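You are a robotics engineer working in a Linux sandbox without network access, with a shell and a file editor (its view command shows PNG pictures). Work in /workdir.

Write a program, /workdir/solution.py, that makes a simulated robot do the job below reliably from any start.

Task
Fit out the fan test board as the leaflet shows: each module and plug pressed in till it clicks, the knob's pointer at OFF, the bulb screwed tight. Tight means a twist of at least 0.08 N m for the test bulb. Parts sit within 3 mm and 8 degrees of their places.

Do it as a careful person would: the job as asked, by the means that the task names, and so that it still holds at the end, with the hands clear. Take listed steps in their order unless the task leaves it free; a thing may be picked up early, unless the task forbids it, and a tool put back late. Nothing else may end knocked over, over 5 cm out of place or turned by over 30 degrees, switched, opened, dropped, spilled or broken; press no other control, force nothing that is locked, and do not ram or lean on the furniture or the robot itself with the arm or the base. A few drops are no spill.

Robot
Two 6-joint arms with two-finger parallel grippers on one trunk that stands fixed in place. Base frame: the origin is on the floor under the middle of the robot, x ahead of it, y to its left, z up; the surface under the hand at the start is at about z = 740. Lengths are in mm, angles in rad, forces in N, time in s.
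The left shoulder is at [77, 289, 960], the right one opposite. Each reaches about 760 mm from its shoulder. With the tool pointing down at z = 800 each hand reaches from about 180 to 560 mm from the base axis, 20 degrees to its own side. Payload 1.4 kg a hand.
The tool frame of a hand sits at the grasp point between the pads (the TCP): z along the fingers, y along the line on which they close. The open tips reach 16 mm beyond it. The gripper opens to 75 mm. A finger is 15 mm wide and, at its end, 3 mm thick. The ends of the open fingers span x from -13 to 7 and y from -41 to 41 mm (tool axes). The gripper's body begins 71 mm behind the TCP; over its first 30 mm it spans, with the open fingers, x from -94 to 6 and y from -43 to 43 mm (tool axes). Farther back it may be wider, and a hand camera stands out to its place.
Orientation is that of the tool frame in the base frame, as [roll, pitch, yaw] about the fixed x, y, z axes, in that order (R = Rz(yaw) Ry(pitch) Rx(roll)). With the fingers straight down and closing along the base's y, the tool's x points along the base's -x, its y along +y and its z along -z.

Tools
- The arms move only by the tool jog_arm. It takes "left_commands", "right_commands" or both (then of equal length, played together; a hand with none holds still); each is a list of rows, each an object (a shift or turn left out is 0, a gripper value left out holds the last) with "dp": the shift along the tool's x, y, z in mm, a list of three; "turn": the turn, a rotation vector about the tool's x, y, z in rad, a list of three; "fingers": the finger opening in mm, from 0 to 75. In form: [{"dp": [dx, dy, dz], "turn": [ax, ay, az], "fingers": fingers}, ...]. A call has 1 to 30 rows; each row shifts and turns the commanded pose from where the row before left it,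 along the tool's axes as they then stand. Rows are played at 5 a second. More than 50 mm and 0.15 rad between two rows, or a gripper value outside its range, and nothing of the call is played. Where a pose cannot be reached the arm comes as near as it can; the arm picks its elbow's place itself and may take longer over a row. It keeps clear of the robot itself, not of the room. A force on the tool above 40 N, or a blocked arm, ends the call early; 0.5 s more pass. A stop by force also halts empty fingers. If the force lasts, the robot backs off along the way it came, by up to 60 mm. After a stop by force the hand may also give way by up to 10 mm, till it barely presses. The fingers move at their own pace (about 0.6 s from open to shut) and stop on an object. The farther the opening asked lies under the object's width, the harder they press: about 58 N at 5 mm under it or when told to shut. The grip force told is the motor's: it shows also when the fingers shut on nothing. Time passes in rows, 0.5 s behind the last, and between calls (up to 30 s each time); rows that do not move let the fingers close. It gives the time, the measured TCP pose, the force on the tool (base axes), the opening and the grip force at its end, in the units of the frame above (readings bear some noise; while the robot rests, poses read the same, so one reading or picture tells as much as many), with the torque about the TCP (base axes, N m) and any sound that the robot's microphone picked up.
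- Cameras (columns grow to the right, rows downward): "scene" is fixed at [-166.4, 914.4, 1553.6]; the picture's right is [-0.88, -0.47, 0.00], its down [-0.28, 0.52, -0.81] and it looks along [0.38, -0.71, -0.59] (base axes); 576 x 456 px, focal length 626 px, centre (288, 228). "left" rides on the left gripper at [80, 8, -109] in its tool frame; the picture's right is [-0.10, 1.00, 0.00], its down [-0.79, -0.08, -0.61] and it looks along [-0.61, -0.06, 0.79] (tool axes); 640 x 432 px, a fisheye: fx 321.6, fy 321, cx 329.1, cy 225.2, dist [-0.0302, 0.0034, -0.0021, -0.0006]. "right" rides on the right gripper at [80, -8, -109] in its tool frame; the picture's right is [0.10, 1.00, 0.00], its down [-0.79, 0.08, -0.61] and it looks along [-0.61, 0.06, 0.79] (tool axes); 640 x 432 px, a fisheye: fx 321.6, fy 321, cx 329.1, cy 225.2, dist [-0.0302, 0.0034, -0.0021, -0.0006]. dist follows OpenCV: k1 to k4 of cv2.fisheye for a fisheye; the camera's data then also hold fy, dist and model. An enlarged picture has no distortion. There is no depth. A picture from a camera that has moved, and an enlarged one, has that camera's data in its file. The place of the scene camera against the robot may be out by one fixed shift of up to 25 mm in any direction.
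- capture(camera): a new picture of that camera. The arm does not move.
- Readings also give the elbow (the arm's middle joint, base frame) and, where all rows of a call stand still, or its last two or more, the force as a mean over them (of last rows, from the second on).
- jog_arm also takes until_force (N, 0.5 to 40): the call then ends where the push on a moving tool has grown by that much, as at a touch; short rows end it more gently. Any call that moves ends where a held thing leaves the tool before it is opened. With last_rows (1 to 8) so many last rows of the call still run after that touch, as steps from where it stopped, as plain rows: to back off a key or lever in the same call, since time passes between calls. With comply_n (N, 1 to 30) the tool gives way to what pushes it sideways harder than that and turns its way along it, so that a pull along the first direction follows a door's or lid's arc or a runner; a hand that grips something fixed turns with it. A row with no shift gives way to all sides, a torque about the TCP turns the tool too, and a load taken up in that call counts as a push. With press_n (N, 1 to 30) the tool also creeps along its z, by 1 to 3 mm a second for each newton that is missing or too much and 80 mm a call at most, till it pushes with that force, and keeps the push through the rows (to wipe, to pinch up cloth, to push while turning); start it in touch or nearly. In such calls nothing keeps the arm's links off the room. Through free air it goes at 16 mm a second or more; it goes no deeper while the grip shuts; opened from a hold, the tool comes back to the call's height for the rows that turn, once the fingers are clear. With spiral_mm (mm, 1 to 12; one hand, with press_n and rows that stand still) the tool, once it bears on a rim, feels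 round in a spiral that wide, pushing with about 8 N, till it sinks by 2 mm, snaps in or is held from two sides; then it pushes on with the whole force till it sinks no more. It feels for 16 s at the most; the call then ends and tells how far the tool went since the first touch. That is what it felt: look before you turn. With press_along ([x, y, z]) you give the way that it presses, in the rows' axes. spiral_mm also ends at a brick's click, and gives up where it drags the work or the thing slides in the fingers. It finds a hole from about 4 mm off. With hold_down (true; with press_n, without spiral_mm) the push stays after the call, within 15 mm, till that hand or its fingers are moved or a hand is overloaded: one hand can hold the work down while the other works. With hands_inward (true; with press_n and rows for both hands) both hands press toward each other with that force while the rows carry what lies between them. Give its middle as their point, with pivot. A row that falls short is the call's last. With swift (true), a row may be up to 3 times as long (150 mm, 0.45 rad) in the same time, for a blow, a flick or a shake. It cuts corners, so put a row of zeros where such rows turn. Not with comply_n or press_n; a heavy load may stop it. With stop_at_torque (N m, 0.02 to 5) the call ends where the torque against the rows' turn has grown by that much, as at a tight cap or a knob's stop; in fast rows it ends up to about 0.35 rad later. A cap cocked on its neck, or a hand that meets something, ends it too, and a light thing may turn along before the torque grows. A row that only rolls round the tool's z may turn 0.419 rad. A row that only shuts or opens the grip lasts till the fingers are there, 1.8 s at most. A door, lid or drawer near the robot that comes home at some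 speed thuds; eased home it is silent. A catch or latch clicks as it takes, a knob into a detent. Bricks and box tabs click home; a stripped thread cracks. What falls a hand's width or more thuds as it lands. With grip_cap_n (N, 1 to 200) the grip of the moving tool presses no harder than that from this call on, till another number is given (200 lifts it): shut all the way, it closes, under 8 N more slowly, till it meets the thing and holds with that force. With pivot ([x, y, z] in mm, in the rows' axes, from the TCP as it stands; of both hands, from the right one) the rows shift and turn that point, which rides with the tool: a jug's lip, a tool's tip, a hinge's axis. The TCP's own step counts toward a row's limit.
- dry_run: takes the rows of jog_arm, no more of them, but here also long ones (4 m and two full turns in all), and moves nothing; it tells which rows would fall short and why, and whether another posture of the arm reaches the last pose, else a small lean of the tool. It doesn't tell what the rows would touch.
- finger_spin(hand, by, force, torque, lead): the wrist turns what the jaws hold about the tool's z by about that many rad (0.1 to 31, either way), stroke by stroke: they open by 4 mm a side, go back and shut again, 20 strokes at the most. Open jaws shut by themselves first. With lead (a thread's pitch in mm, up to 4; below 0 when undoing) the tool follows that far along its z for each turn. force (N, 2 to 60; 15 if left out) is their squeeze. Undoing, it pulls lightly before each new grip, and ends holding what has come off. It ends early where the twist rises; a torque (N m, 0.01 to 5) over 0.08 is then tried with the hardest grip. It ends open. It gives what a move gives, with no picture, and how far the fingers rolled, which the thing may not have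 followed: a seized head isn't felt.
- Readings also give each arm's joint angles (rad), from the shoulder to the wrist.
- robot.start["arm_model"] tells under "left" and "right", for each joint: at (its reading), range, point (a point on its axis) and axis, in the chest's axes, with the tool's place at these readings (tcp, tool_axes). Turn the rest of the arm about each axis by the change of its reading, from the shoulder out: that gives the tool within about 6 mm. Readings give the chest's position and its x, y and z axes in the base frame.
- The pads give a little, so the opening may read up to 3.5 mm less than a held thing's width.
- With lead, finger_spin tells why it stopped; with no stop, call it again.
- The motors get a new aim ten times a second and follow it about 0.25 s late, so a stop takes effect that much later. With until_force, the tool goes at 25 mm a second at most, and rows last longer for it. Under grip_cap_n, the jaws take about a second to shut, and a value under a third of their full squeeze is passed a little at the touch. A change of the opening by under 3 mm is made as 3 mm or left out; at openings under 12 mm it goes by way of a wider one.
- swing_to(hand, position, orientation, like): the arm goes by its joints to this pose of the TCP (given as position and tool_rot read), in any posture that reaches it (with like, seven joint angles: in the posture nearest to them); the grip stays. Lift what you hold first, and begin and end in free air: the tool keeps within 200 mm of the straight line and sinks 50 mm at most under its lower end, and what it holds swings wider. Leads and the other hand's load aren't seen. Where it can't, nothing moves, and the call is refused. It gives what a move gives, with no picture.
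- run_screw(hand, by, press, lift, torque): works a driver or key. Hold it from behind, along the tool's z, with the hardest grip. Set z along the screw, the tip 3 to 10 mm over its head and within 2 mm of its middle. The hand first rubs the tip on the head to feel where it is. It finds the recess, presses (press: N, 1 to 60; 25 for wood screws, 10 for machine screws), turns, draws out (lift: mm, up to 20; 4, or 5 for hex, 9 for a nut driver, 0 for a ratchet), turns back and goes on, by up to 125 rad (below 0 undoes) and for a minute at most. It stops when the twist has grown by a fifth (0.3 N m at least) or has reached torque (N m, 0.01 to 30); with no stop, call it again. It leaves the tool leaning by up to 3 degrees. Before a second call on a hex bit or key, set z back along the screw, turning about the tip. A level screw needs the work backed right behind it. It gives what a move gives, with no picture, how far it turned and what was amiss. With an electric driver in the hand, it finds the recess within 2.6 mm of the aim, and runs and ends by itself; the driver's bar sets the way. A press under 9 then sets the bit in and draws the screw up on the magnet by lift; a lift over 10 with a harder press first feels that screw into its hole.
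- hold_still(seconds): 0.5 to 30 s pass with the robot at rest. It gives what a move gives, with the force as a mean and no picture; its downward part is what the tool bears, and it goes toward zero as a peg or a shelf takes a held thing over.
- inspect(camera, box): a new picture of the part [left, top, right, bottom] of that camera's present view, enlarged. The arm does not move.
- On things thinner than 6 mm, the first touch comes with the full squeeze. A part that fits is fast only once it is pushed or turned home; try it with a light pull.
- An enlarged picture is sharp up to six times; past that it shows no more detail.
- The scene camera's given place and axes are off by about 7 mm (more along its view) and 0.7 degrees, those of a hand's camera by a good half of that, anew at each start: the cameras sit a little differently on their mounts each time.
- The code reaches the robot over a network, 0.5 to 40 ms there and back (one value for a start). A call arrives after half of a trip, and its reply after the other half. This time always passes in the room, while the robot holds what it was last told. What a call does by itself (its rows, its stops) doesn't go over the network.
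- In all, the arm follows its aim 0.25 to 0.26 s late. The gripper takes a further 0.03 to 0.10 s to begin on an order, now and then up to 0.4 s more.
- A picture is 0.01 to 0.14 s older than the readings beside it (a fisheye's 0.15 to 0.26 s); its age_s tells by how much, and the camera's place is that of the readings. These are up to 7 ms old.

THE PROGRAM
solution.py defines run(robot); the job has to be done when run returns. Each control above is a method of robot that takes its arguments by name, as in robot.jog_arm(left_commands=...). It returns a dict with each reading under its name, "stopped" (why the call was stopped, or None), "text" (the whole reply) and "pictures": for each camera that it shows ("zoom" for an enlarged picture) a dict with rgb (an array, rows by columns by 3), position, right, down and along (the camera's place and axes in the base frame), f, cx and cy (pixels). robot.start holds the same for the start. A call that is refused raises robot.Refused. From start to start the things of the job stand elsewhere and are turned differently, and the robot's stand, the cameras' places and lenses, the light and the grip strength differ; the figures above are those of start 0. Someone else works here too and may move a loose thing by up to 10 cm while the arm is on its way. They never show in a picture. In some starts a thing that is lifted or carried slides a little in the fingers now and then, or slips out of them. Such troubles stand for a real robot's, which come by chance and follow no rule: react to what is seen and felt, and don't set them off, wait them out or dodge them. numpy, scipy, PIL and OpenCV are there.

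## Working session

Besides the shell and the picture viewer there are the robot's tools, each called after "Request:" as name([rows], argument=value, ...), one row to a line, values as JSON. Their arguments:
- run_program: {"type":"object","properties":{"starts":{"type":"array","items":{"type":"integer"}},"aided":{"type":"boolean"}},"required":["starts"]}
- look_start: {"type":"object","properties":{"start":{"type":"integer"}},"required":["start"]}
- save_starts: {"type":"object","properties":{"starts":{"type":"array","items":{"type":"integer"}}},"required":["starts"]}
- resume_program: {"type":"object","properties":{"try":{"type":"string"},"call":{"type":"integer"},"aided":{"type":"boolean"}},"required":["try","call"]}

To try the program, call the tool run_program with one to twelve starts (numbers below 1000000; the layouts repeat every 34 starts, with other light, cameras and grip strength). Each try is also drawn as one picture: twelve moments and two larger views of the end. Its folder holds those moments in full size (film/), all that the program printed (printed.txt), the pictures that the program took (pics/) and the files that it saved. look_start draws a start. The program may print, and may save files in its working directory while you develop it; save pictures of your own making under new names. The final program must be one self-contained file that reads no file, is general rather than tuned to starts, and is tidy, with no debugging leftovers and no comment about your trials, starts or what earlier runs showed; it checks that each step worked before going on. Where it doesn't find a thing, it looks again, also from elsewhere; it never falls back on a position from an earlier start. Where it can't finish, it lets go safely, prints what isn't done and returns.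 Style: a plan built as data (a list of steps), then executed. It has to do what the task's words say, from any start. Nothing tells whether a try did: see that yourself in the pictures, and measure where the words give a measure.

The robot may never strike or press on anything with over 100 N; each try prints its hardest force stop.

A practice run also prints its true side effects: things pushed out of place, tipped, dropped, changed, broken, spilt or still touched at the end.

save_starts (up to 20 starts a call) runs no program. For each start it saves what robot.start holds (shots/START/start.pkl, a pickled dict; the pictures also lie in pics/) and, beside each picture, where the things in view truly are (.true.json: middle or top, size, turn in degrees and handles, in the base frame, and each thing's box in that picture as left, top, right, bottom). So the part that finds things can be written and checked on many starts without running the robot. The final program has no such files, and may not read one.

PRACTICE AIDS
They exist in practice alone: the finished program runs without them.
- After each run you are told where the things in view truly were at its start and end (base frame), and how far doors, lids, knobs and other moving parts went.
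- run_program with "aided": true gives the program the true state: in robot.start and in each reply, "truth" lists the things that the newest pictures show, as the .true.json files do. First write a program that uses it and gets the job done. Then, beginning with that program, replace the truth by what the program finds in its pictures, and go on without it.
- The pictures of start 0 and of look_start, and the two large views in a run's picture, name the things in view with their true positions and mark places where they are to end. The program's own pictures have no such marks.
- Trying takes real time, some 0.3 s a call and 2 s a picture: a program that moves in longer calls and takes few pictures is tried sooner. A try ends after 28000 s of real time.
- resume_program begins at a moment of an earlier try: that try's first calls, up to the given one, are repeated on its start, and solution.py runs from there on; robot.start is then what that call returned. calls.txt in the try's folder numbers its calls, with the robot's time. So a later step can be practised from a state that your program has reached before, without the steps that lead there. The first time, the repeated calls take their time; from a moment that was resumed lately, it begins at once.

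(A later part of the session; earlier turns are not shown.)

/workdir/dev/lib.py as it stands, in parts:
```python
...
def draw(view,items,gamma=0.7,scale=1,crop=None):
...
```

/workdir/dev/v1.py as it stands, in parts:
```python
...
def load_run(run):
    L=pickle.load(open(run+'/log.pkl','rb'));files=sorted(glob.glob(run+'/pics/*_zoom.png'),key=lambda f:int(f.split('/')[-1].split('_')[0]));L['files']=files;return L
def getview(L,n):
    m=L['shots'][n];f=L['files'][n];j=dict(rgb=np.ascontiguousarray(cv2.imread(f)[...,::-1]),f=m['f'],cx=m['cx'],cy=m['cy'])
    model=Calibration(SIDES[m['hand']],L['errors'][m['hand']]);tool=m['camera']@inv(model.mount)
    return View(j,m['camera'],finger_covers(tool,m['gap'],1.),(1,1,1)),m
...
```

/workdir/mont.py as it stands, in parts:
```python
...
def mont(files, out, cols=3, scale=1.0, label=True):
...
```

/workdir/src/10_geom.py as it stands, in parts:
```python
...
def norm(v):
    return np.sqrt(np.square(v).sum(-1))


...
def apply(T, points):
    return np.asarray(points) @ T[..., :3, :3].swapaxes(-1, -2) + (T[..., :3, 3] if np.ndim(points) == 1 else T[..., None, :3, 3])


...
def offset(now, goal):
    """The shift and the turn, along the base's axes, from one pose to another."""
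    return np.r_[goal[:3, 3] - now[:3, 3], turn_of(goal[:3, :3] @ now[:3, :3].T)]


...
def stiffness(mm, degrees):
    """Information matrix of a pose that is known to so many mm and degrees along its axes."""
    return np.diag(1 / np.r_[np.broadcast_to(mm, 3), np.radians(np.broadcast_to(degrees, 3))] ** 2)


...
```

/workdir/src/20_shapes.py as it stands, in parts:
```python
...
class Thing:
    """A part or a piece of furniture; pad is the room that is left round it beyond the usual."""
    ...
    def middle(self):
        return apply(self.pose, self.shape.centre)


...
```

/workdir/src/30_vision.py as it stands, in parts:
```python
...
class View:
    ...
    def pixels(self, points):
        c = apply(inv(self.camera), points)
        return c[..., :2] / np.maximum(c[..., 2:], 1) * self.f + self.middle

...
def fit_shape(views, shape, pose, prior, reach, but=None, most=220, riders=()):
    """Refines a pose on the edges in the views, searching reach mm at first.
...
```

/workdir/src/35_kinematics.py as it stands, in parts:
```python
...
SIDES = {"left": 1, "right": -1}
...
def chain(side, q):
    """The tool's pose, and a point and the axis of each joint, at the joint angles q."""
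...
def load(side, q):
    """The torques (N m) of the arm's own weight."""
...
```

```bash
cd /workdir; cat > dev/j4.py <<'EOF'
from dev.lib import *
D=np.degrees
def nudges(run):
    L=pickle.load(open(run+'/log.pkl','rb'));prev={};out=[]
    for c in L['calls']:
        h=c['hand'];r=c['reply'];rd=np.delete(np.array(r[h+'_joint angles']),2);cm=np.atleast_2d(c.get('batch',c['cmd']))
        if h in prev and len(cm)==4 and abs(cm[0]-cm[2]).max()<1e-9:
            q0=prev[h];out.append((r['time_s'],h,q0,cm[0]-q0,rd-q0,load(SIDES[h],q0)))
        prev[h]=rd
    return out
if __name__=='__main__':
  N=nudges(sys.argv[1]);print(len(N))
  for j in map(int,sys.argv[2]):
    for h in SIDES:
        print('joint',j+1,h);last=None;line=''
        for t,hh,q,k,d,ld in N:
            if hh!=h or abs(D(k[j]))<[.35,1.2,.8,.7,.7,.6][j]: continue
            if last is None or t-last>14:
                if line.count('(')>3: print(line[:210])
                line='q%4.0f L%4.1f:'%(D(q[j]),ld[j])
            last=t;line+=' %+.2f(%.1f)'%(D(k[j]-d[j]),abs(D(d[j]))) if abs(D(d[j]))>.13 else ' [%+.2f]'%D(k[j])
EOF
python3 -m dev.j4 runs/014_start8 341
```

```text
277
joint 4 left
q  27 L 0.4: [-1.43] -0.98(0.6) +0.94(0.9) -1.31(0.3) +1.05(0.2) -1.14(0.4) [+1.34] [+1.48] +1.25(0.4) -1.19(0.3) [+1.40]
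q  34 L 0.0: -1.36(0.4) [-1.52] -1.25(0.3) -1.08(0.7) +1.30(0.2) [-1.57] -1.13(0.6) +1.01(0.7) -1.41(0.3) -1.07(0.4) [+1.74] [+1.85] +1.67(0.3) -0.56(0.9) +1.28(0.6) [-1.44] -1.22(0.4) +1.31(0.5) -1.31(0.2)
q  46 L 0.2: +1.31(0.4) -1.41(0.3) +1.38(0.3) -1.30(0.2) +1.07(0.5) -1.38(0.4)
q  52 L-0.0: +1.33(0.2) [-1.36] [-1.30] -1.02(0.4) [+1.85] -1.08(0.4) +1.30(0.4) [-1.45] -1.15(0.3)
q  57 L 0.1: [-1.49] -1.01(0.4) [+1.73] +1.49(0.3) -0.94(0.6) +1.65(0.2) -1.09(0.3) [-1.21] [-1.18] [+1.70] +1.04(0.7) -1.52(0.3) -0.75(0.9) +1.39(0.7)
q  62 L 0.1: -0.91(0.3) [+1.85] -0.78(0.6) [+2.02] +1.70(0.5) [-1.27] -1.20(0.2) +1.43(0.4) -1.27(0.2) -0.76(0.5) +1.51(0.6) -0.95(0.3) +1.32(0.5) -0.70(0.6) [+1.90] +1.27(0.7) -1.00(0.5) +1.27(0.3) [-1.20] [-1
q  57 L 0.4: -0.77(0.5) -0.88(0.4) +1.07(0.5) -1.06(0.2) [-1.39] -0.90(0.7) [+1.55] [-1.33] +1.04(0.5) [-1.43] -1.04(0.4) -0.78(0.4) [+1.63] [+1.75] +1.07(0.6) [-1.59] -1.36(0.5)
joint 4 right
q  42 L 0.4: [-1.51] +1.31(0.2) [-1.68] [-1.62] -1.29(0.5) +0.92(0.9) [-1.96] -1.53(0.6) [+1.36] +1.08(0.3) [-1.78] [-1.96] [+1.26] [-1.95] +1.34(0.5) [+1.43] [+1.37] [+1.35] [+1.40] +1.17(0.3) -1.26(0.9) +1.58
q  28 L 0.2: +1.34(0.4) -1.11(0.7) +1.60(0.2) [+1.70] [+1.80] +1.27(0.5) [-1.77] [-2.00] -1.25(1.0) +0.96(0.6) -1.68(0.4) [-1.78] -1.40(0.4) [+1.63] +1.41(0.2)
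q  59 L-0.0: +1.25(0.5) [-1.78] -1.55(0.3) [+1.58] +1.39(0.2) -0.96(0.9) +1.51(0.7) [+1.61] +1.38(0.3) -1.40(0.3) +1.58(0.2) +1.19(0.4) -1.38(0.4) -1.16(0.3) +1.30(0.5) [-1.47]
q  39 L 0.5: [+1.67] [+1.89] [+1.94] +1.70(0.4) -1.60(0.2) -1.69(0.2) [-1.73] +1.61(0.2)
joint 5 left
q  93 L-0.0: -1.18(0.4) [-1.47] -1.31(0.3) [+1.50] +1.39(0.3) [+1.42] +1.32(0.2) -1.35(0.3) [-1.40] -1.30(0.2) +1.16(0.5) -1.15(0.5)
q  75 L 0.1: +1.43(0.4) +1.44(0.7) +1.42(0.6) [+1.44] [+1.48] [-1.56] [+1.48] [+1.61] -1.30(0.3) +1.49(0.4) -1.25(0.4) +1.43(0.3)
q  90 L-0.0: -1.24(0.5) -1.14(0.2) +1.28(0.3) [-1.49] -1.07(0.5) +1.29(0.5) [+1.34] +1.32(0.3)
q  76 L 0.1: +1.37(0.4) -1.04(0.8) +1.51(0.2) +1.40(0.2)
q  89 L 0.0: -1.48(0.3) [-1.48] [-1.47] -1.43(0.2) -1.14(0.3) +1.23(0.6) -1.27(0.4) -1.18(0.2)
q  86 L 0.0: [-1.38] +1.15(0.2) -1.36(0.2) [-1.45] -1.33(0.2) +1.37(0.2) +1.23(0.3) -1.32(0.4) [+1.48] [+1.40] -1.31(0.4) [+1.55] [+1.44] [+1.59] +1.31(0.2) [-1.69] -1.13(0.6) +1.32(0.7) -1.41(0.2) -1.17(0.3) +
q  83 L 0.0: +1.40(0.4) +1.34(0.3) -1.29(0.3) -1.07(0.6) +1.46(0.3) [+1.58] +1.34(0.2) -1.26(0.3) +1.39(0.9) -1.29(0.3) [-1.34] +1.64(0.2) +1.56(0.2) -1.32(0.3) [-1.35] -1.30(0.2) +1.55(0.3)
q 106 L-0.1: -1.40(0.6) -1.24(0.2) +1.33(0.4) +1.28(0.2) -1.47(0.2) [-1.49] [-1.57] -1.29(0.5) +1.28(0.6) -1.17(0.5) +1.21(0.7) -1.24(0.4) +1.40(0.2) [+1.45] -1.32(0.3)
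joint 5 right
q  92 L-0.0: -1.24(0.9) -1.13(0.9) -1.35(0.3) [-1.42] [-1.33] [-1.46] +1.47(0.3) +1.22(0.3) -1.28(0.4) +1.41(0.2) [-1.43] +1.21(0.3) -1.46(0.4) [-1.52] -1.30(0.3) +1.21(0.5) -1.25(0.4) +1.36(0.2) [+1.40] [+1.53
q  89 L-0.0: -1.25(0.7) +1.40(0.5) [+1.44] -1.49(0.4) [-1.57] -1.15(0.5) +1.44(0.5) [+1.60] [+1.53] +1.35(0.3) -1.20(0.5) +1.22(0.5) -1.41(0.2) -1.20(0.3)
q  91 L-0.1: -1.25(0.7) +1.39(0.3) +1.18(0.2) -1.34(0.4) +1.37(0.6) [-1.66] [-1.66] -1.40(0.2) +1.38(0.2) [+1.41] +1.44(0.6) +1.36(0.4) +1.60(0.3) +1.66(0.2) +1.31(0.7) -1.46(0.4) -1.16(0.3) +1.39(0.6) -1.18(0.
q  53 L 0.3: +1.21(0.7) +1.17(0.3) -1.51(0.2) [-1.55] -1.62(0.2) -1.49(0.3) -1.68(0.6) -1.46(0.3) +1.30(0.3) -1.45(0.6)
q 102 L-0.1: -1.40(0.4) +1.38(0.3) -1.31(0.5) [+1.67] +1.36(0.3) -1.29(0.4) +1.41(0.3)
joint 2 left
q  63 L13.3: -2.36(0.9) +1.85(0.4) -2.47(0.5) +1.52(0.7) -2.59(0.6) +1.92(0.3)
q  52 L12.3: [-2.80] -2.48(0.5) [+2.33] +1.73(0.7) [-2.79] -2.26(0.7) +1.94(0.6)
q  52 L12.2: -2.36(0.6) +1.87(0.4) -1.85(1.1) +1.93(0.8)
q  63 L13.5: -2.05(1.1) +2.12(0.4) +1.75(0.4) -2.36(0.9) [+2.60] +1.87(0.6) +1.93(0.4)
joint 2 right
q  46 L11.4: -1.70(1.1) +1.81(0.8) +1.38(0.7) [-2.95] -2.24(0.6) +1.44(0.7) -2.23(0.7) +1.32(0.8) -2.02(1.0) +1.59(0.7)
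```

```bash
cd /workdir; cat > dev/j5.py <<'EOF'
from dev.lib import *
D=np.degrees
L=pickle.load(open(sys.argv[1]+'/log.pkl','rb'));rows=[]
for c in L['calls']:
    h=c['hand'];r=c['reply'];rd=np.delete(np.array(r[h+'_joint angles']),2);cm=np.atleast_2d(c['cmd'])
    if len(cm)==0 or cm.size==0: continue
    o=offset(chain(SIDES[h],rd)[0],chain(SIDES[h],cm[-1])[0]);rows.append((norm(o[:3]),D(norm(o[3:])),r['time_s'],D(cm[-1]-rd),r[h+'_wrist_force'],r['stopped']))
for r in sorted(rows,key=lambda r:-r[0])[:8]: print('%.0f mm %.0f deg t%.0f'%r[:3],*r[3:])
print([c['reply']['text'][:700] for c in L['calls'] if c['reply']['stopped']])
EOF
python3 -m dev.j5 runs/014_start8;python3 -m dev.j5 runs/016_start8; head -70 runs/016_start0/printed.txt | cut -c1-110 | grep -v " reg "
```

```text
115 mm 19 deg t1173 [-0.15  6.86  4.11  5.96  9.73 -0.15] [-0.9, -0.9, 18.9] None
114 mm 17 deg t153 [-0.06  8.99  3.7   4.02  4.5   0.02] [-2.9, -0.4, 22.2] None
102 mm 15 deg t283 [-0.17  8.17  4.3   2.51  0.57 -0.02] [-0.5, -0.1, 22.6] None
99 mm 15 deg t721 [-0.12  7.39  3.29  4.26 -1.21  0.01] [1.3, -3.4, 18.5] None
98 mm 15 deg t51 [-0.13  7.81  4.36  2.73  0.79  0.08] [-0.2, 0.5, 21.5] None
92 mm 14 deg t152 [-0.06  7.16  3.06  3.12  3.67  0.05] [-2.0, -0.5, 17.4] None
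83 mm 14 deg t1172 [-0.04  5.06  2.98  3.77  6.86 -0.14] [-3.3, -1.6, 12.7] None
82 mm 12 deg t282 [-0.17  6.57  3.48  1.82  0.48  0.  ] [-2.7, -1.3, 17.7] None
[]
85 mm 14 deg t74 [-0.    5.02  2.61  5.73 -2.89 -0.05] [-2.1, 2.8, 11.5] None
82 mm 13 deg t91 [-0.02  5.02  1.71  6.35 -2.58 -0.11] [-4.0, 3.5, 10.0] None
77 mm 14 deg t87 [ 0.14  3.92  1.91  7.51 -2.59 -0.37] [4.7, -4.4, 8.8] None
46 mm 7 deg t86 [ 0.09  2.56  1.36  3.41 -1.47  0.17] [-1.7, 1.2, 5.2] None
42 mm 6 deg t72 [-0.13  2.45  1.39  2.38 -1.56 -0.04] [-4.5, 4.2, 4.6] None
15 mm 2 deg t26 [-0.29 -0.46 -1.31 -0.29 -0.16 -0.03] [-2.4, 3.0, -1.8] None
13 mm 2 deg t27 [-0.17 -0.57 -0.91 -0.3   0.06 -0.03] [-4.4, 3.7, -1.7] None
13 mm 1 deg t43 [-0.19 -1.14 -0.17 -0.06 -0.02 -0.01] [5.2, -6.0, -1.3] None
["time_s: 92.6\nleft_position: [503.6, -91.8, 805.2]\nleft_tool_rot: [-3.129, 0.651, 3.135]\nleft_wrist_force: [0.4, -0.6, 2.1]\nleft_torque: [0.03, 0.09, 0.02]\nleft_grip_width: 46.8\nleft_finger_force: 51.6\nleft_joint angles: [0.801, 1.129, 0.0, 0.855, 0.658, 2.009, 0.675]\nleft_elbow: [240.0, 113.8, 1072.9]\nright_position: [267.2, -299.9, 1020.2]\nright_tool_rot: [-3.14, 0.197, -3.14]\nright_wrist_force: [0.0, -0.5, 0.4]\nright_torque: [0.0, 0.0, 0.03]\nright_grip_width: 74.9\nright_finger_force: 0.0\nright_joint angles: [0.002, -0.246, 0.0, 1.864, 1.328, 1.573, 0.002]\nright_elbow: [16.1, -299.9, 1216.1]\nleft joints allow a turn about the tool's z of: [2.793, -1.396]\nchest position: [-0.1, -0.1, 959.9]\n"]
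   2 ===== 0 bulb holder
   2 bulb holder left cost 0.4 15@-10 > 14@-15 True
   8 locate 0.72 shown 1.00 [ 1.37  0.38 -0.52  0.16 -0.05 -0.43]
  12 at grip [ 0.24 -0.68  0.51  0.04 -0.1  -0.16] 51.1 35.0
  15 held 0.76 shown 0.83 [ 0.15 -0.63 -0.61 -0.52 -0.05 -0.34]
  20 held 0.65 shown 0.82 [-0.13 -0.15  0.31  0.41  0.49  0.67]
  20 seen [-1.27  0.66 17.48 -0.13  0.52 -0.63]
  22 settled 1.0 [ 0.02  0.35 -0.56 -0.19 -0.2   0.03]
  22 held 0.70 shown 0.81 [ 0.14 -0.12  0.12  0.13  0.21  0.12]
  22 seen [-0.45  0.74 -0.83 -0.24  0.04 -0.12]
  27 settled 1.1 [-0.61  0.41 -0.83 -0.33  0.08 -0.15]
  28 landed [-1.13  0.63 -2.38 -0.09  0.71 -0.14]
  30 leaned [-0.86 -0.25 -1.67 -0.11  0.57 -0.27]
  31 leaned [ -0.65   0.45 -16.27   0.02   1.06  -0.18]
  34 in seat 0.75 shown 0.68 [-0.   -0.14 -0.07 -0.05  0.08  0.02]
  37 ===== 11 bulb
  37 left sweep 0.2673608665986418 tot 1.4177937249225288
  37 right sweep 0.7947017115061273 tot 1.4947993015182375
  37 bulb left cost 1.4 45@-44 > 45@14 True
  42 locate 0.60 shown 0.74 [ 1.4  -1.4  -2.19 -0.8   0.23 -1.37]
  49 at grip [-1.08  0.95  0.23  0.49 -0.25  0.22] 58.1 44.0
  53 held 0.54 shown 0.81 [-2.22 -0.34  1.31  3.07 -2.44  3.16]
  53 grip force 14.3 43.0
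  59 held 0.59 shown 0.84 [-1.55 -0.06  1.84 -0.66 -2.18 -0.49]
  59 seen [ 0.91  1.03 15.19  0.67 -2.31  0.77]
  63 settled 1.0 [ 0.54 -0.22  0.99 -0.25 -0.12 -0.1 ]
  63 held 0.56 shown 0.83 [ 0.96  0.15 -1.21  1.78  1.82  2.01]
  63 seen [-1.08 -0.92  1.62 -0.76  1.63 -2.82]
  71 settled 1.4 [ 0.09 -0.28 -0.96 -0.06  0.16 -0.01]
  71 held 0.59 shown 0.85 [ 0.02  0.05  0.29 -0.19  0.24 -0.04]
  71 seen [ 0.31  0.26 -0.87 -0.    0.39  0.18]
  77 settled 1.3 [-0.65 -0.18 -1.35 -0.1   0.62  0.06]
  78 landed [ 0.23  0.32 -1.64  0.26  0.89  0.19]
  79 leaned [ 0.11  0.27 -1.53  0.3   0.84  0.08]
  80 leaned [-0.55  0.36 -1.87  0.39  0.91  0.06]
  81 held 0.56 shown 0.70 [ 1.42  0.08 -1.17  1.77  2.92  1.98]
  81 missed [-1.21 -0.12 -3.27 -0.59  3.75 -2.47]
  83 held 0.58 shown 0.88 [-1.61 -0.05  1.    1.33 -3.39  1.24]
  83 seen [-0.66  0.96 -0.39  0.21  0.28  0.73]
  89 settled 1.1 [-0.41  0.34 -0.3   0.3   0.34  0.14]
  90 landed [-0.76  0.56 -1.68  0.61  0.92  0.14]
  91 leaned [-1.86 -0.51 -1.81  0.64  1.03 -0.05]
  92 leaned [-1.98  0.59 -2.07  0.82  0.99  0.08]
  94 held 0.58 shown 0.71 [ 0.84  0.05 -0.7   0.28  1.28  0.27]
  94 missed [-1.57  0.01 -2.39  0.16  2.1  -0.21]
 100 watch 0.46 [-0.   -0.92  0.38] [-0.82 -0.2   0.53] 340.0116007672343
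 100 held 0.51 shown 0.87 [ 0.61  0.35 -1.41  1.81  1.11  2.83]
 100 seen [-3.61  0.13  1.22  0.31  3.23 -3.51]
 110 settled 3.1 [0.54 0.83 0.62 0.   0.09 0.21]
 110 held 0.51 shown 0.87 [ 0.42 -0.2  -0.02 -3.9   0.56 -4.63]
 110 seen [ 0.02  0.85  0.3  -0.55  0.58 11.27]
 116 settled 0.6 [-0.28 -0.08 -0.66  0.08  0.03  0.12]
 116 held 0.49 shown 0.87 [-0.02 -0.03 -0.13  0.16 -0.    0.14]
 116 seen [ 0.05  0.02 -0.52  0.07 -0.01 -5.1 ]
 126 settled 1.7 [ 0.43  0.34  1.2  -0.56  0.11  0.04]
```

```bash
cd /workdir; sed -i "s/tool=m\['camera'\]/tool=m['camera']/" dev/v1.py; cat > dev/v2.py <<'EOF'
from dev.v1 import *
L=load_run(sys.argv[1]);kind=sys.argv[2];ims=[];S=int(os.environ.get('S',520));R=float(os.environ.get('R',55))
for t in sys.argv[3:]:
  for n,m in enumerate(L['shots']):
    if abs(m['time']-float(t))<.6:
        v,m=getview(L,n);things=[Thing(*p) for p in m['parts']];part=max([p for p in things if p.kind.startswith(kind) and (kind!='bulb' or p.kind=='bulb')],key=lambda p:p.middle[2]);v.covers=[(p,.4) for p in things]
        f=fit_shape([v],part.shape,part.pose,stiffness(3,4),3,but=part)
        uv=v.pixels(apply(f.pose,part.shape.centre));r=R*v.f/norm(part.middle-v.eye);M=np.array([[S/2/r,0,S/2-uv[0]*S/2/r],[0,S/2/r,S/2-uv[1]*S/2/r]])
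        ims+=[np.ascontiguousarray(cv2.warpAffine(x,M,(S,S),flags=cv2.INTER_CUBIC)[::-1,::-1]) for x in (draw(v,[]),draw(v,[(part.shape,f.pose,(0,0,255),part)]))];print(n,m['hand'],v.size,'%.2f'%f.score)
mont(ims,'tmp/m.png',4)
EOF
S=450 python3 -m dev.v2 runs/016_start0 bulb 59 100 240
```

```text
7 left [640 640] 0.58
13 left [640 640] 0.61
14 right [640 640] 0.49
42 left [640 640] 0.34
```

View /workdir/tmp/m.png

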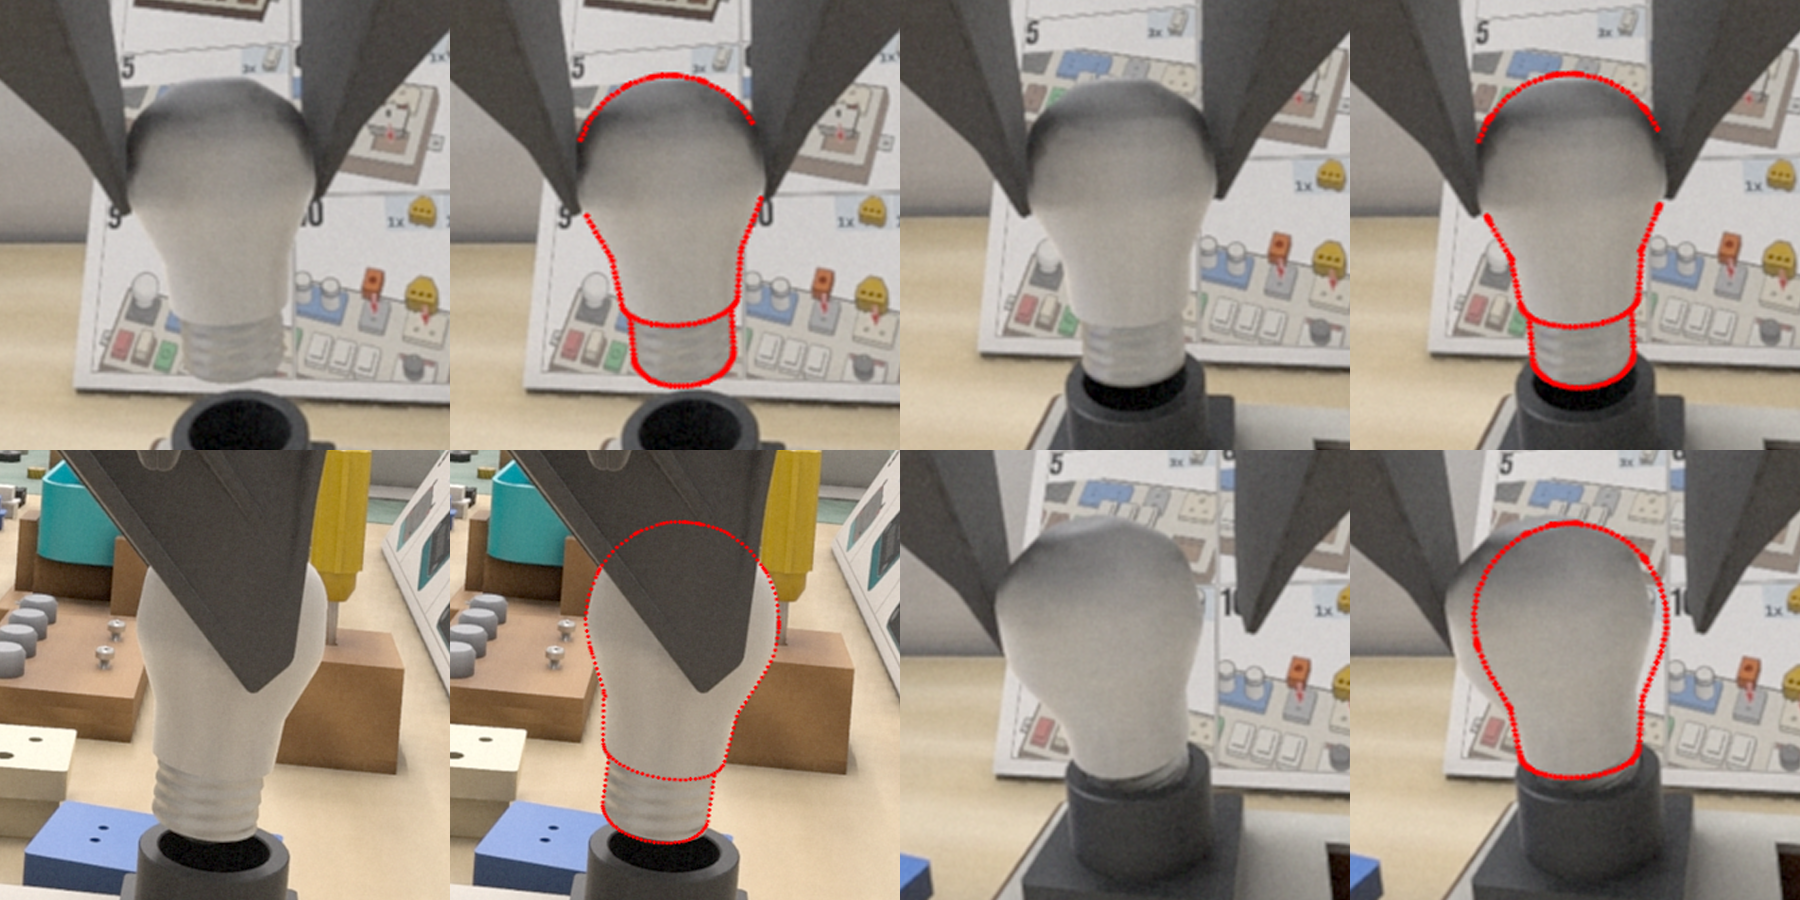

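```bash
cd /workdir && ls && wc -l src/*.py dev/*.py
```

```text
__pycache__
build.sh
dev
kin0.py
mont.py
pics
runs
shots
snap
snap.sh
solution.py
src
start0
tab.py
tmp
    15 src/00_head.py
    94 src/10_geom.py
   127 src/20_shapes.py
   106 src/25_catalogue.py
   125 src/30_vision.py
   115 src/35_kinematics.py
    51 src/40_hand.py
    48 src/45_room.py
   193 src/47_find.py
   197 src/50_arm.py
    44 src/55_grasp.py
    72 src/60_cell.py
    96 src/65_plan.py
    95 src/70_sight.py
   176 src/75_hands.py
    14 dev/a3.py
    11 dev/a3b.py
    15 dev/b1.py
    23 dev/b2.py
    57 dev/ba.py
    21 dev/c1.py
    13 dev/c2.py
    12 dev/d1.py
    18 dev/d2.py
    34 dev/d3.py
    12 dev/d4.py
    44 dev/dim.py
    33 dev/e1.py
    28 dev/e2.py
    26 dev/e3.py
    55 dev/e4.py
    20 dev/e5.py
    19 dev/e6.py
    18 dev/err.py
    35 dev/err2.py
    35 dev/err2b.py
    43 dev/err3.py
    43 dev/err3b.py
    50 dev/err4.py
    15 dev/err5.py
     7 dev/f1.py
    15 dev/f2.py
    17 dev/fake.py
    20 dev/g1.py
    22 dev/g2.py
    24 dev/g3.py
    15 dev/g4.py
     8 dev/h1.py
    10 dev/j1.py
    10 dev/j2.py
    16 dev/j3.py
    21 dev/j4.py
     9 dev/j5.py
    18 dev/k1.py
    19 dev/k2.py
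    17 dev/k3.py
    15 dev/k4.py
    64 dev/kin.py
    36 dev/lib.py
    22 dev/m1.py
    82 dev/n1.py
    10 dev/n2.py
    17 dev/o1.py
    22 dev/o2.py
    14 dev/o3.py
    13 dev/o4.py
    20 dev/p1.py
    14 dev/p2.py
    20 dev/p3.py
    29 dev/p4.py
    20 dev/p5.py
    57 dev/quads.py
     9 dev/r1.py
    30 dev/rect.py
    33 dev/t_log.py
    81 dev/t_survey.py
    63 dev/t_x1.py
    38 dev/t_x2.py
    24 dev/t_x3.py
    22 dev/t_x4.py
    63 dev/t_x5.py
    20 dev/v1.py
    10 dev/v2.py
    17 dev/x1.py
  3361 total
```

```bash
cd /workdir && cat src/00_head.py src/10_geom.py src/20_shapes.py src/25_catalogue.py
```

```text
import math
from collections import namedtuple
from contextlib import suppress
from functools import cache, partial

import cv2
import numpy as np
from scipy.sparse.csgraph import dijkstra
from scipy.spatial import ConvexHull
from scipy.spatial.distance import cdist
from scipy.spatial.transform import Rotation

cv2.setNumThreads(1)
OPPONENT = np.array([[0.33, 0.34, 0.33], [1.2, -1.2, 0], [-0.7, -0.7, 1.4]], np.float32)

# ---------------------------------------------------------------- rigid motions, one or many at a time

def norm(v):
    return np.sqrt(np.square(v).sum(-1))


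def unit(v):
    return v / np.maximum(norm(v)[..., None], 1e-12)


def about(axis, angle):
    R, i, j = np.zeros(np.shape(angle) + (3, 3)), (axis + 1) % 3, (axis + 2) % 3
    R[..., axis, axis] = 1
    R[..., i, i] = R[..., j, j] = np.cos(angle)
    R[..., j, i] = np.sin(angle)
    R[..., i, j] = -R[..., j, i]
    return R


rx, ry, rz = (partial(about, axis) for axis in range(3))


def frame(R=np.eye(3), p=(0, 0, 0)):
    T = np.zeros(np.broadcast_shapes(np.shape(R)[:-2], np.shape(p)[:-1]) + (4, 4))
    T[..., :3, :3], T[..., :3, 3], T[..., 3, 3] = R, p, 1
    return T


def shift(x=0, y=0, z=0):
    return frame(p=np.stack(np.broadcast_arrays(x, y, z), -1))


def inv(T):
    R = T[..., :3, :3].swapaxes(-1, -2)
    return frame(R, -(R @ T[..., :3, 3:])[..., 0])


def apply(T, points):
    return np.asarray(points) @ T[..., :3, :3].swapaxes(-1, -2) + (T[..., :3, 3] if np.ndim(points) == 1 else T[..., None, :3, 3])


def turn(vector):
    return Rotation.from_rotvec(np.array(vector, float)).as_matrix()


def turn_of(R):
    return Rotation.from_matrix(np.array(R)).as_rotvec()


def twist(x):
    """The motion made of a shift x[:3] and a rotation vector x[3:]."""
    return frame(turn(x[..., 3:]), x[..., :3])


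def twist_of(T):
    return np.concatenate([T[..., :3, 3], turn_of(T[..., :3, :3])], -1)


def offset(now, goal):
    """The shift and the turn, along the base's axes, from one pose to another."""
    return np.r_[goal[:3, 3] - now[:3, 3], turn_of(goal[:3, :3] @ now[:3, :3].T)]


def between(start, goal, shares):
    step = np.multiply.outer(shares, offset(start, goal))
    return frame(turn(step[..., 3:]) @ start[:3, :3], start[:3, 3] + step[..., :3])


def adjoint(T):
    """Carries small twists from the frame T into the frame that T is given in."""
    R, (x, y, z) = T[:3, :3], T[:3, 3]
    A = np.zeros((6, 6))
    A[:3, :3] = A[3:, 3:] = R
    A[:3, 3:] = np.array([[0, -z, y], [z, 0, -x], [-y, x, 0]]) @ R
    return A


def stiffness(mm, degrees):
    """Information matrix of a pose that is known to so many mm and degrees along its axes."""
    return np.diag(1 / np.r_[np.broadcast_to(mm, 3), np.radians(np.broadcast_to(degrees, 3))] ** 2)


def wrap(a):
    return (a + np.pi) % (2 * np.pi) - np.pi


def heading(v):
    return np.arctan2(v[..., 1], v[..., 0])


def grid(*axes):
    return np.stack(np.meshgrid(*axes, indexing="ij"), -1).reshape(-1, len(axes)).astype(float)


# ---------------------------------------------------------------- shapes

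def circle(r, x=0, y=0, n=24):
    a = np.arange(n) * 2 * np.pi / n
    return np.c_[x + r * np.cos(a), y + r * np.sin(a)]


def rounded(corners, r, inset=0):
    """Outline of a counter-clockwise polygon with corners rounded to radius r."""
    corners = np.asarray(corners, float)
    along = unit(np.roll(corners, -1, 0) - corners)
    outward = np.c_[along[:, 1], -along[:, 0]]
    points = []
    for corner, a, b in zip(corners, np.roll(outward, 1, 0), outward):
        centre = corner - r * (a + b) / (1 + a @ b)
        points += [centre + (r - inset) * unit(a + t * (b - a)) for t in (0, 0.36, 0.64, 1)]
    return np.array(points)


def rect(w, d, x=0, y=0):
    return np.array([[-w, -d], [w, -d], [w, d], [-w, d]]) / 2 + [x, y]


def at(outline, z):
    return np.c_[outline, np.full(len(outline), z)]


def prism(outline, bottom, top):
    return [at(outline, bottom), at(outline, top)]


def lathe(profile, x=0, y=0, n=24):
    return [at(circle(r, x, y, n), z) for r, z in profile]


def pillow(corners, r, bottom, top, fillet):
    """A prism with rounded corners and filleted top and bottom edges."""
    steps = [(fillet * (1 - math.sin(a)), fillet * (1 - math.cos(a))) for a in np.linspace(0, np.pi / 2, 4)]
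    return ([at(rounded(corners, r, i), bottom + h) for i, h in steps]
            + [at(rounded(corners, r, i), top - h) for i, h in steps[::-1]])


class Shape:
    """Convex solids, each lofted through rings, and outlines drawn on them, as sampled edges."""

    def __init__(self, solids, marks=(), spacing=2.0):
        self.hulls, edges = [], []
        for rings in solids:
            a = np.array(rings, float)
            b = np.roll(a, -1, 1)
            sides = unit(np.cross(b[1:] - a[:-1], a[1:] - b[:-1]))
            ends = [sign * unit(np.cross(a[k], b[k]).sum(0)) for sign, k in ((-1, 0), (1, -1))]
            normals = np.vstack([sides.reshape(-1, 3), ends])
            self.hulls.append(np.c_[normals, (a.reshape(-1, 3) @ normals.T).max(0)])
            faces = np.concatenate([np.broadcast_to(ends[0], a[:1].shape), sides, np.broadcast_to(ends[1], a[:1].shape)])
            for p, q, m, n in ((a, b, faces[:-1], faces[1:]), (a[:-1], a[1:], sides, np.roll(sides, 1, 1))):
                edges.append(np.concatenate([p, q, m, n, (m * n).sum(-1, keepdims=True) < 0.78], -1).reshape(-1, 13))
        for ring, normal in marks:
            normal = np.broadcast_to(normal, ring.shape)
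            sides = np.c_[ring, np.roll(ring, -1, 0), normal, normal, np.ones(len(ring))]
            edges.append(sides if len(ring) > 2 else sides[:1])
        edges = np.vstack(edges)
        length = np.linalg.norm(edges[:, 3:6] - edges[:, :3], axis=1)
        count = np.ceil(length / spacing + 0.013).astype(int)
        owner = np.repeat(np.arange(len(edges)), count)
        t = ((np.arange(len(owner)) - (np.cumsum(count) - count)[owner] + 0.5) / count[owner])[:, None]
        edges = edges[owner]
        self.points = edges[:, :3] * (1 - t) + edges[:, 3:6] * t
        self.tangents = unit(edges[:, 3:6] - edges[:, :3])
        self.faces = edges[:, 6:9], edges[:, 9:12]
        self.sharp = edges[:, 12] > 0
        self.weights = (length / count)[owner]
        self.corners = np.vstack([np.vstack(rings) for rings in solids] or [ring for ring, _ in marks])
        self.low, self.high = self.corners.min(0), self.corners.max(0)
        self.centre = (self.low + self.high) / 2
        self.radius = norm(self.corners - self.centre).max()
        self.volume = sum(ConvexHull(np.vstack(rings)).volume for rings in solids)

    def hides(self, points, eye, margin):
        """Which points lie behind the shape, grown by margin, as seen from eye."""
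        hidden = np.zeros(len(points), bool)
        for hull in self.hulls:
            near = points @ hull[:, :3].T - hull[:, 3] - margin
            step = near - (hull[:, :3] @ eye - hull[:, 3] - margin)
            t = near / np.where(abs(step) < 1e-9, 1e-9, step)
            hidden |= np.where(step > 0, t, 0).max(1, initial=0) < np.where(step > 0, 1, t).min(1, initial=1)
        return hidden

    def seen_from(self, eye):
        """Indices of the edge samples that show from eye, and which of them lie on the outline."""
        rays = eye - self.points
        a, b = ((face * rays).sum(1) > 0 for face in self.faces)
        index = np.flatnonzero((a != b) | (a & self.sharp))
        index = index[~self.hides(self.points[index], eye, -0.12)]
        return index, (a != b)[index]

    def distance(self, points):
        """A lower bound on each point's distance from the shape."""
        return np.min([(points @ hull[:, :3].T - hull[:, 3]).max(1) for hull in self.hulls], 0)


class Thing:
    """A part or a piece of furniture; pad is the room that is left round it beyond the usual."""

    def __init__(self, kind, pose, shape=None, pad=0.0):
        self.kind, self.pose, self.shape, self.pad = kind, pose, shape or SHAPES[kind], pad

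    @property
    def middle(self):
        return apply(self.pose, self.shape.centre)


def unhidden(points, eye, covers, but=None):
    """Which points are hidden from eye by none of the covers: pairs of a thing and the margin round it."""
    good = np.ones(len(points), bool)
    for thing, margin in covers:
        if thing is not but:
            back, shape = inv(thing.pose), thing.shape
            local, origin = apply(back, points), apply(back, eye)
            rays = local - origin
            t = np.clip(rays @ (shape.centre - origin) / (rays * rays).sum(1), 0, 1)
            near = good & (norm(origin + t[:, None] * rays - shape.centre) < shape.radius + margin)
            if near.any():
                good[near] = ~shape.hides(local[near], origin, margin)
    return good


# ---------------------------------------------------------------- the board and its parts

TABLE, PLATE = 740.0, 780.0
UP = np.array([0.0, 0.0, 1.0])
BODY, CAP = 16.0, 27.0
WINDOWS = [(-104, 35, 48), (-24, 35, 74), (52, 35, 32), (116, 35, 48), (-116, -35, 26), (-80, -35, 30),
           (-44, -35, 26), (-4, -35, 26), (27, -35, 26), (58, -35, 26), (116, -35, 48)]
PLATE_OUTLINE = rect(292, 141, 8, -1)


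def drawn(outline, z):
    return at(outline, z + 0.05), UP


def board_shape():
    """The board, with x to the right and y to the back, and its origin on the plate."""
    marks = [drawn(rounded(PLATE_OUTLINE, 3), -0.05)]
    for x, y, width in WINDOWS:
        window = rect(width - 3.6, 40.4, x, y)
        marks.append(drawn(window, -0.05))
        for a, b in zip(at(window, -3), np.roll(at(window, -3), -1, 0)):
            marks.append((np.array([a + 4 * unit(b - a), b - 4 * unit(b - a)]), np.cross(UP, unit(b - a))))
    return Shape([], marks)


def module(width, solids=(), marks=()):
    body = [at(rect(width - 6.6, 37.4), 0), *prism(rect(width - 4, 40), 1.3, BODY + 0.2)]
    return Shape([body, prism(rounded(rect(width, 44), 2), BODY, CAP), *solids], marks, 1.5)


def pin(r, top, x, y):
    return lathe([(r - 0.9, 0), (r, 1.1), (r, top + 0.3)], x, y, 10)


def blade(y):
    return [at(rect(1, 6, 0, y), 0), *prism(rect(2, 7, 0, y), 0.8, 13.3)]


def holes(*places):
    return [drawn(circle(r, x, y, 12), CAP) for r, x, y in places]


def dome(r, z, rise, start=0.0):
    return [(r * math.cos(a), z + rise * math.sin(a)) for a in np.linspace(start, 1.42, 7)]


PLUG_OUTLINE = [(-19, -18), (19, -18), (19, 2), (8, 20), (-8, 20), (-19, 2)]
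SHAPES = {
    "bulb holder": module(48, [lathe([(18, CAP - 0.2), (18, 45.7)], n=32)], [drawn(circle(13.3, n=32), 45.7)]),
    "capacitor socket": module(74, marks=holes(*[(1.75, x, y) for x, y in grid([-19, 19], [-5, 5])])),
    "two-pin socket": module(32, marks=holes((2.25, 0, -8), (2.25, 0, 8))),
    "three-pin socket": module(48, marks=holes((3.75, 0, 11), (2.75, -9.5, -8), (2.75, 9.5, -8))),
    "main switch": module(26, [pillow(rect(15, 30), 2.05, 22, 31, 2)]),
    "fuse base": module(30, marks=[drawn(rect(2.6, 7.6, 0, y), CAP) for y in (-11, 11)]),
    "pilot lamp": module(26, [lathe([(7, CAP - 0.2)] + dome(7, 28.7, 3), n=20)]),
    "rocker switch": module(26, [pillow(rect(15, 30), 2.05, 22, 31, 2)]),
    "fan regulator": module(48, [lathe([(3, CAP - 0.2), (3, 37), (2, 38)], n=16)],
                            [drawn(rect(13, 6, x, 17.35), CAP) for x in (-14.5, 14.5)]),
    "bulb": Shape([lathe([(11.7, 0), (12.7, 1.5), (12.7, 17.2)]), lathe([(14.5, 17), (17.1, 40)]),
                   lathe([(11.2, 19), (20.6, 40.5)] + dome(22.6, 49.5, 22.6, -0.15))], spacing=1.5),
    "fuse carrier": Shape([pillow(rect(18, 38), 3.05, 13, 33, 3), blade(-11), blade(11)], spacing=1.2),
    "knob": Shape([lathe([(12, 0), (12.35, 19.2)])], [drawn(rect(2.2, 9.8, 0, 6.8), 19.2)], 1.2),
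    "capacitor": Shape([lathe([(12, 12), (12, 52.2), (11.2, 53)], n=32), pin(1.5, 12, 0, -5), pin(1.5, 12, 0, 5)],
                       [(at(circle(12.05, n=32), z), at(circle(1, n=32), 0)) for z in (41.4, 46.5)], 1.2),
    "neon tester": Shape([pillow(rect(22, 34), 4.05, 16.2, 38.2, 4), pin(2, 16.2, 0, -8), pin(2, 16.2, 0, 8),
                          lathe([(5, 38), (3, 41.2)], n=16)], spacing=1.2),
    "three-pin plug": Shape([pillow(PLUG_OUTLINE, 4, 16.3, 40, 1.5), pin(3.5, 16.3, 0, 11), pin(2.5, 16.3, -9.5, -8),
                             pin(2.5, 16.3, 9.5, -8)] + [lathe([(3, 39.8), (2, 42)], x, -7, 12) for x in (-10, 0, 10)],
                            spacing=1.2),
}
BOARD = board_shape()
BOARD_BOX = Shape([prism(rect(298, 147, 8, -1), TABLE - PLATE, 0)], spacing=20)
RACKS = {"long rack": ((285, -30), Shape([prism(rect(166, 55), 0, 24)], spacing=4)),
         "short rack": ((285, 60), Shape([prism(rect(150, 60), 0, 24)], spacing=4))}

# Each kind's colour (hue against the white plate, then brightness against the table), and the number of
# turns about its axis that leave it the same (0: any turn).
WHITE, CREAM, BLACK = (0.97, 0.99, 1.04, 1.45), (1.03, 1.02, 0.95, 1.33), (0.95, 0.98, 1.07, 0.45)
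LOOKS = {"bulb holder": (BLACK, 2), "capacitor socket": ((0.57, 0.87, 1.56, 0.9), 2),
         "two-pin socket": ((0.93, 0.98, 1.09, 0.98), 2), "three-pin socket": (CREAM, 1),
         "main switch": ((1.55, 0.71, 0.74, 0.72), 2), "fuse base": ((1.22, 0.91, 0.87, 0.57), 2),
         "pilot lamp": ((0.65, 1.46, 0.89, 0.72), 2), "rocker switch": (WHITE, 2), "fan regulator": (WHITE, 1),
         "bulb": (WHITE, 0), "fuse carrier": (CREAM, 2), "knob": (BLACK, 1), "capacitor": (WHITE, 2),
         "neon tester": ((1.55, 0.9, 0.55, 0.8), 2), "three-pin plug": ((1.36, 1.13, 0.51, 0.9), 1)}
TABLE_HUE = np.array([1.115, 1.02, 0.865])
ROUND = ("bulb", "knob", "capacitor")
LOOSE = (*ROUND, "fuse carrier", "neon tester", "three-pin plug")


@cache
def rests(kind):
    """The poses in which a part can lie on a level top with its middle over the origin; upright comes first."""
    shape, order = SHAPES[kind], LOOKS[kind][1]
    heart = shape.centre + {"bulb": -8, "capacitor": 5}.get(kind, 2) * UP
    planes = ConvexHull(shape.corners - heart).equations
    feet = -planes[:, :3] * planes[:, 3:]
    planes = planes[(feet @ planes[:, :3].T + planes[:, 3]).max(1) < 0.02]
    twins = rz(np.arange(0, 2 * np.pi, 0.1 if kind in ROUND else 2 * np.pi / order))
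    downs = [-UP]
    for down in planes[np.argsort(-planes[:, 3]), :3]:
        if (twins @ down @ np.transpose(downs)).max() < 0.9:
            downs.append(down)
    turns = [ry(np.pi - math.acos(min(down[2], 1))) @ rz(-heading(down)) for down in downs[1:]]
    return [frame(R, -np.r_[R[:2] @ shape.centre, (shape.corners @ R[2]).min()]) for R in [np.eye(3), *turns]]
```

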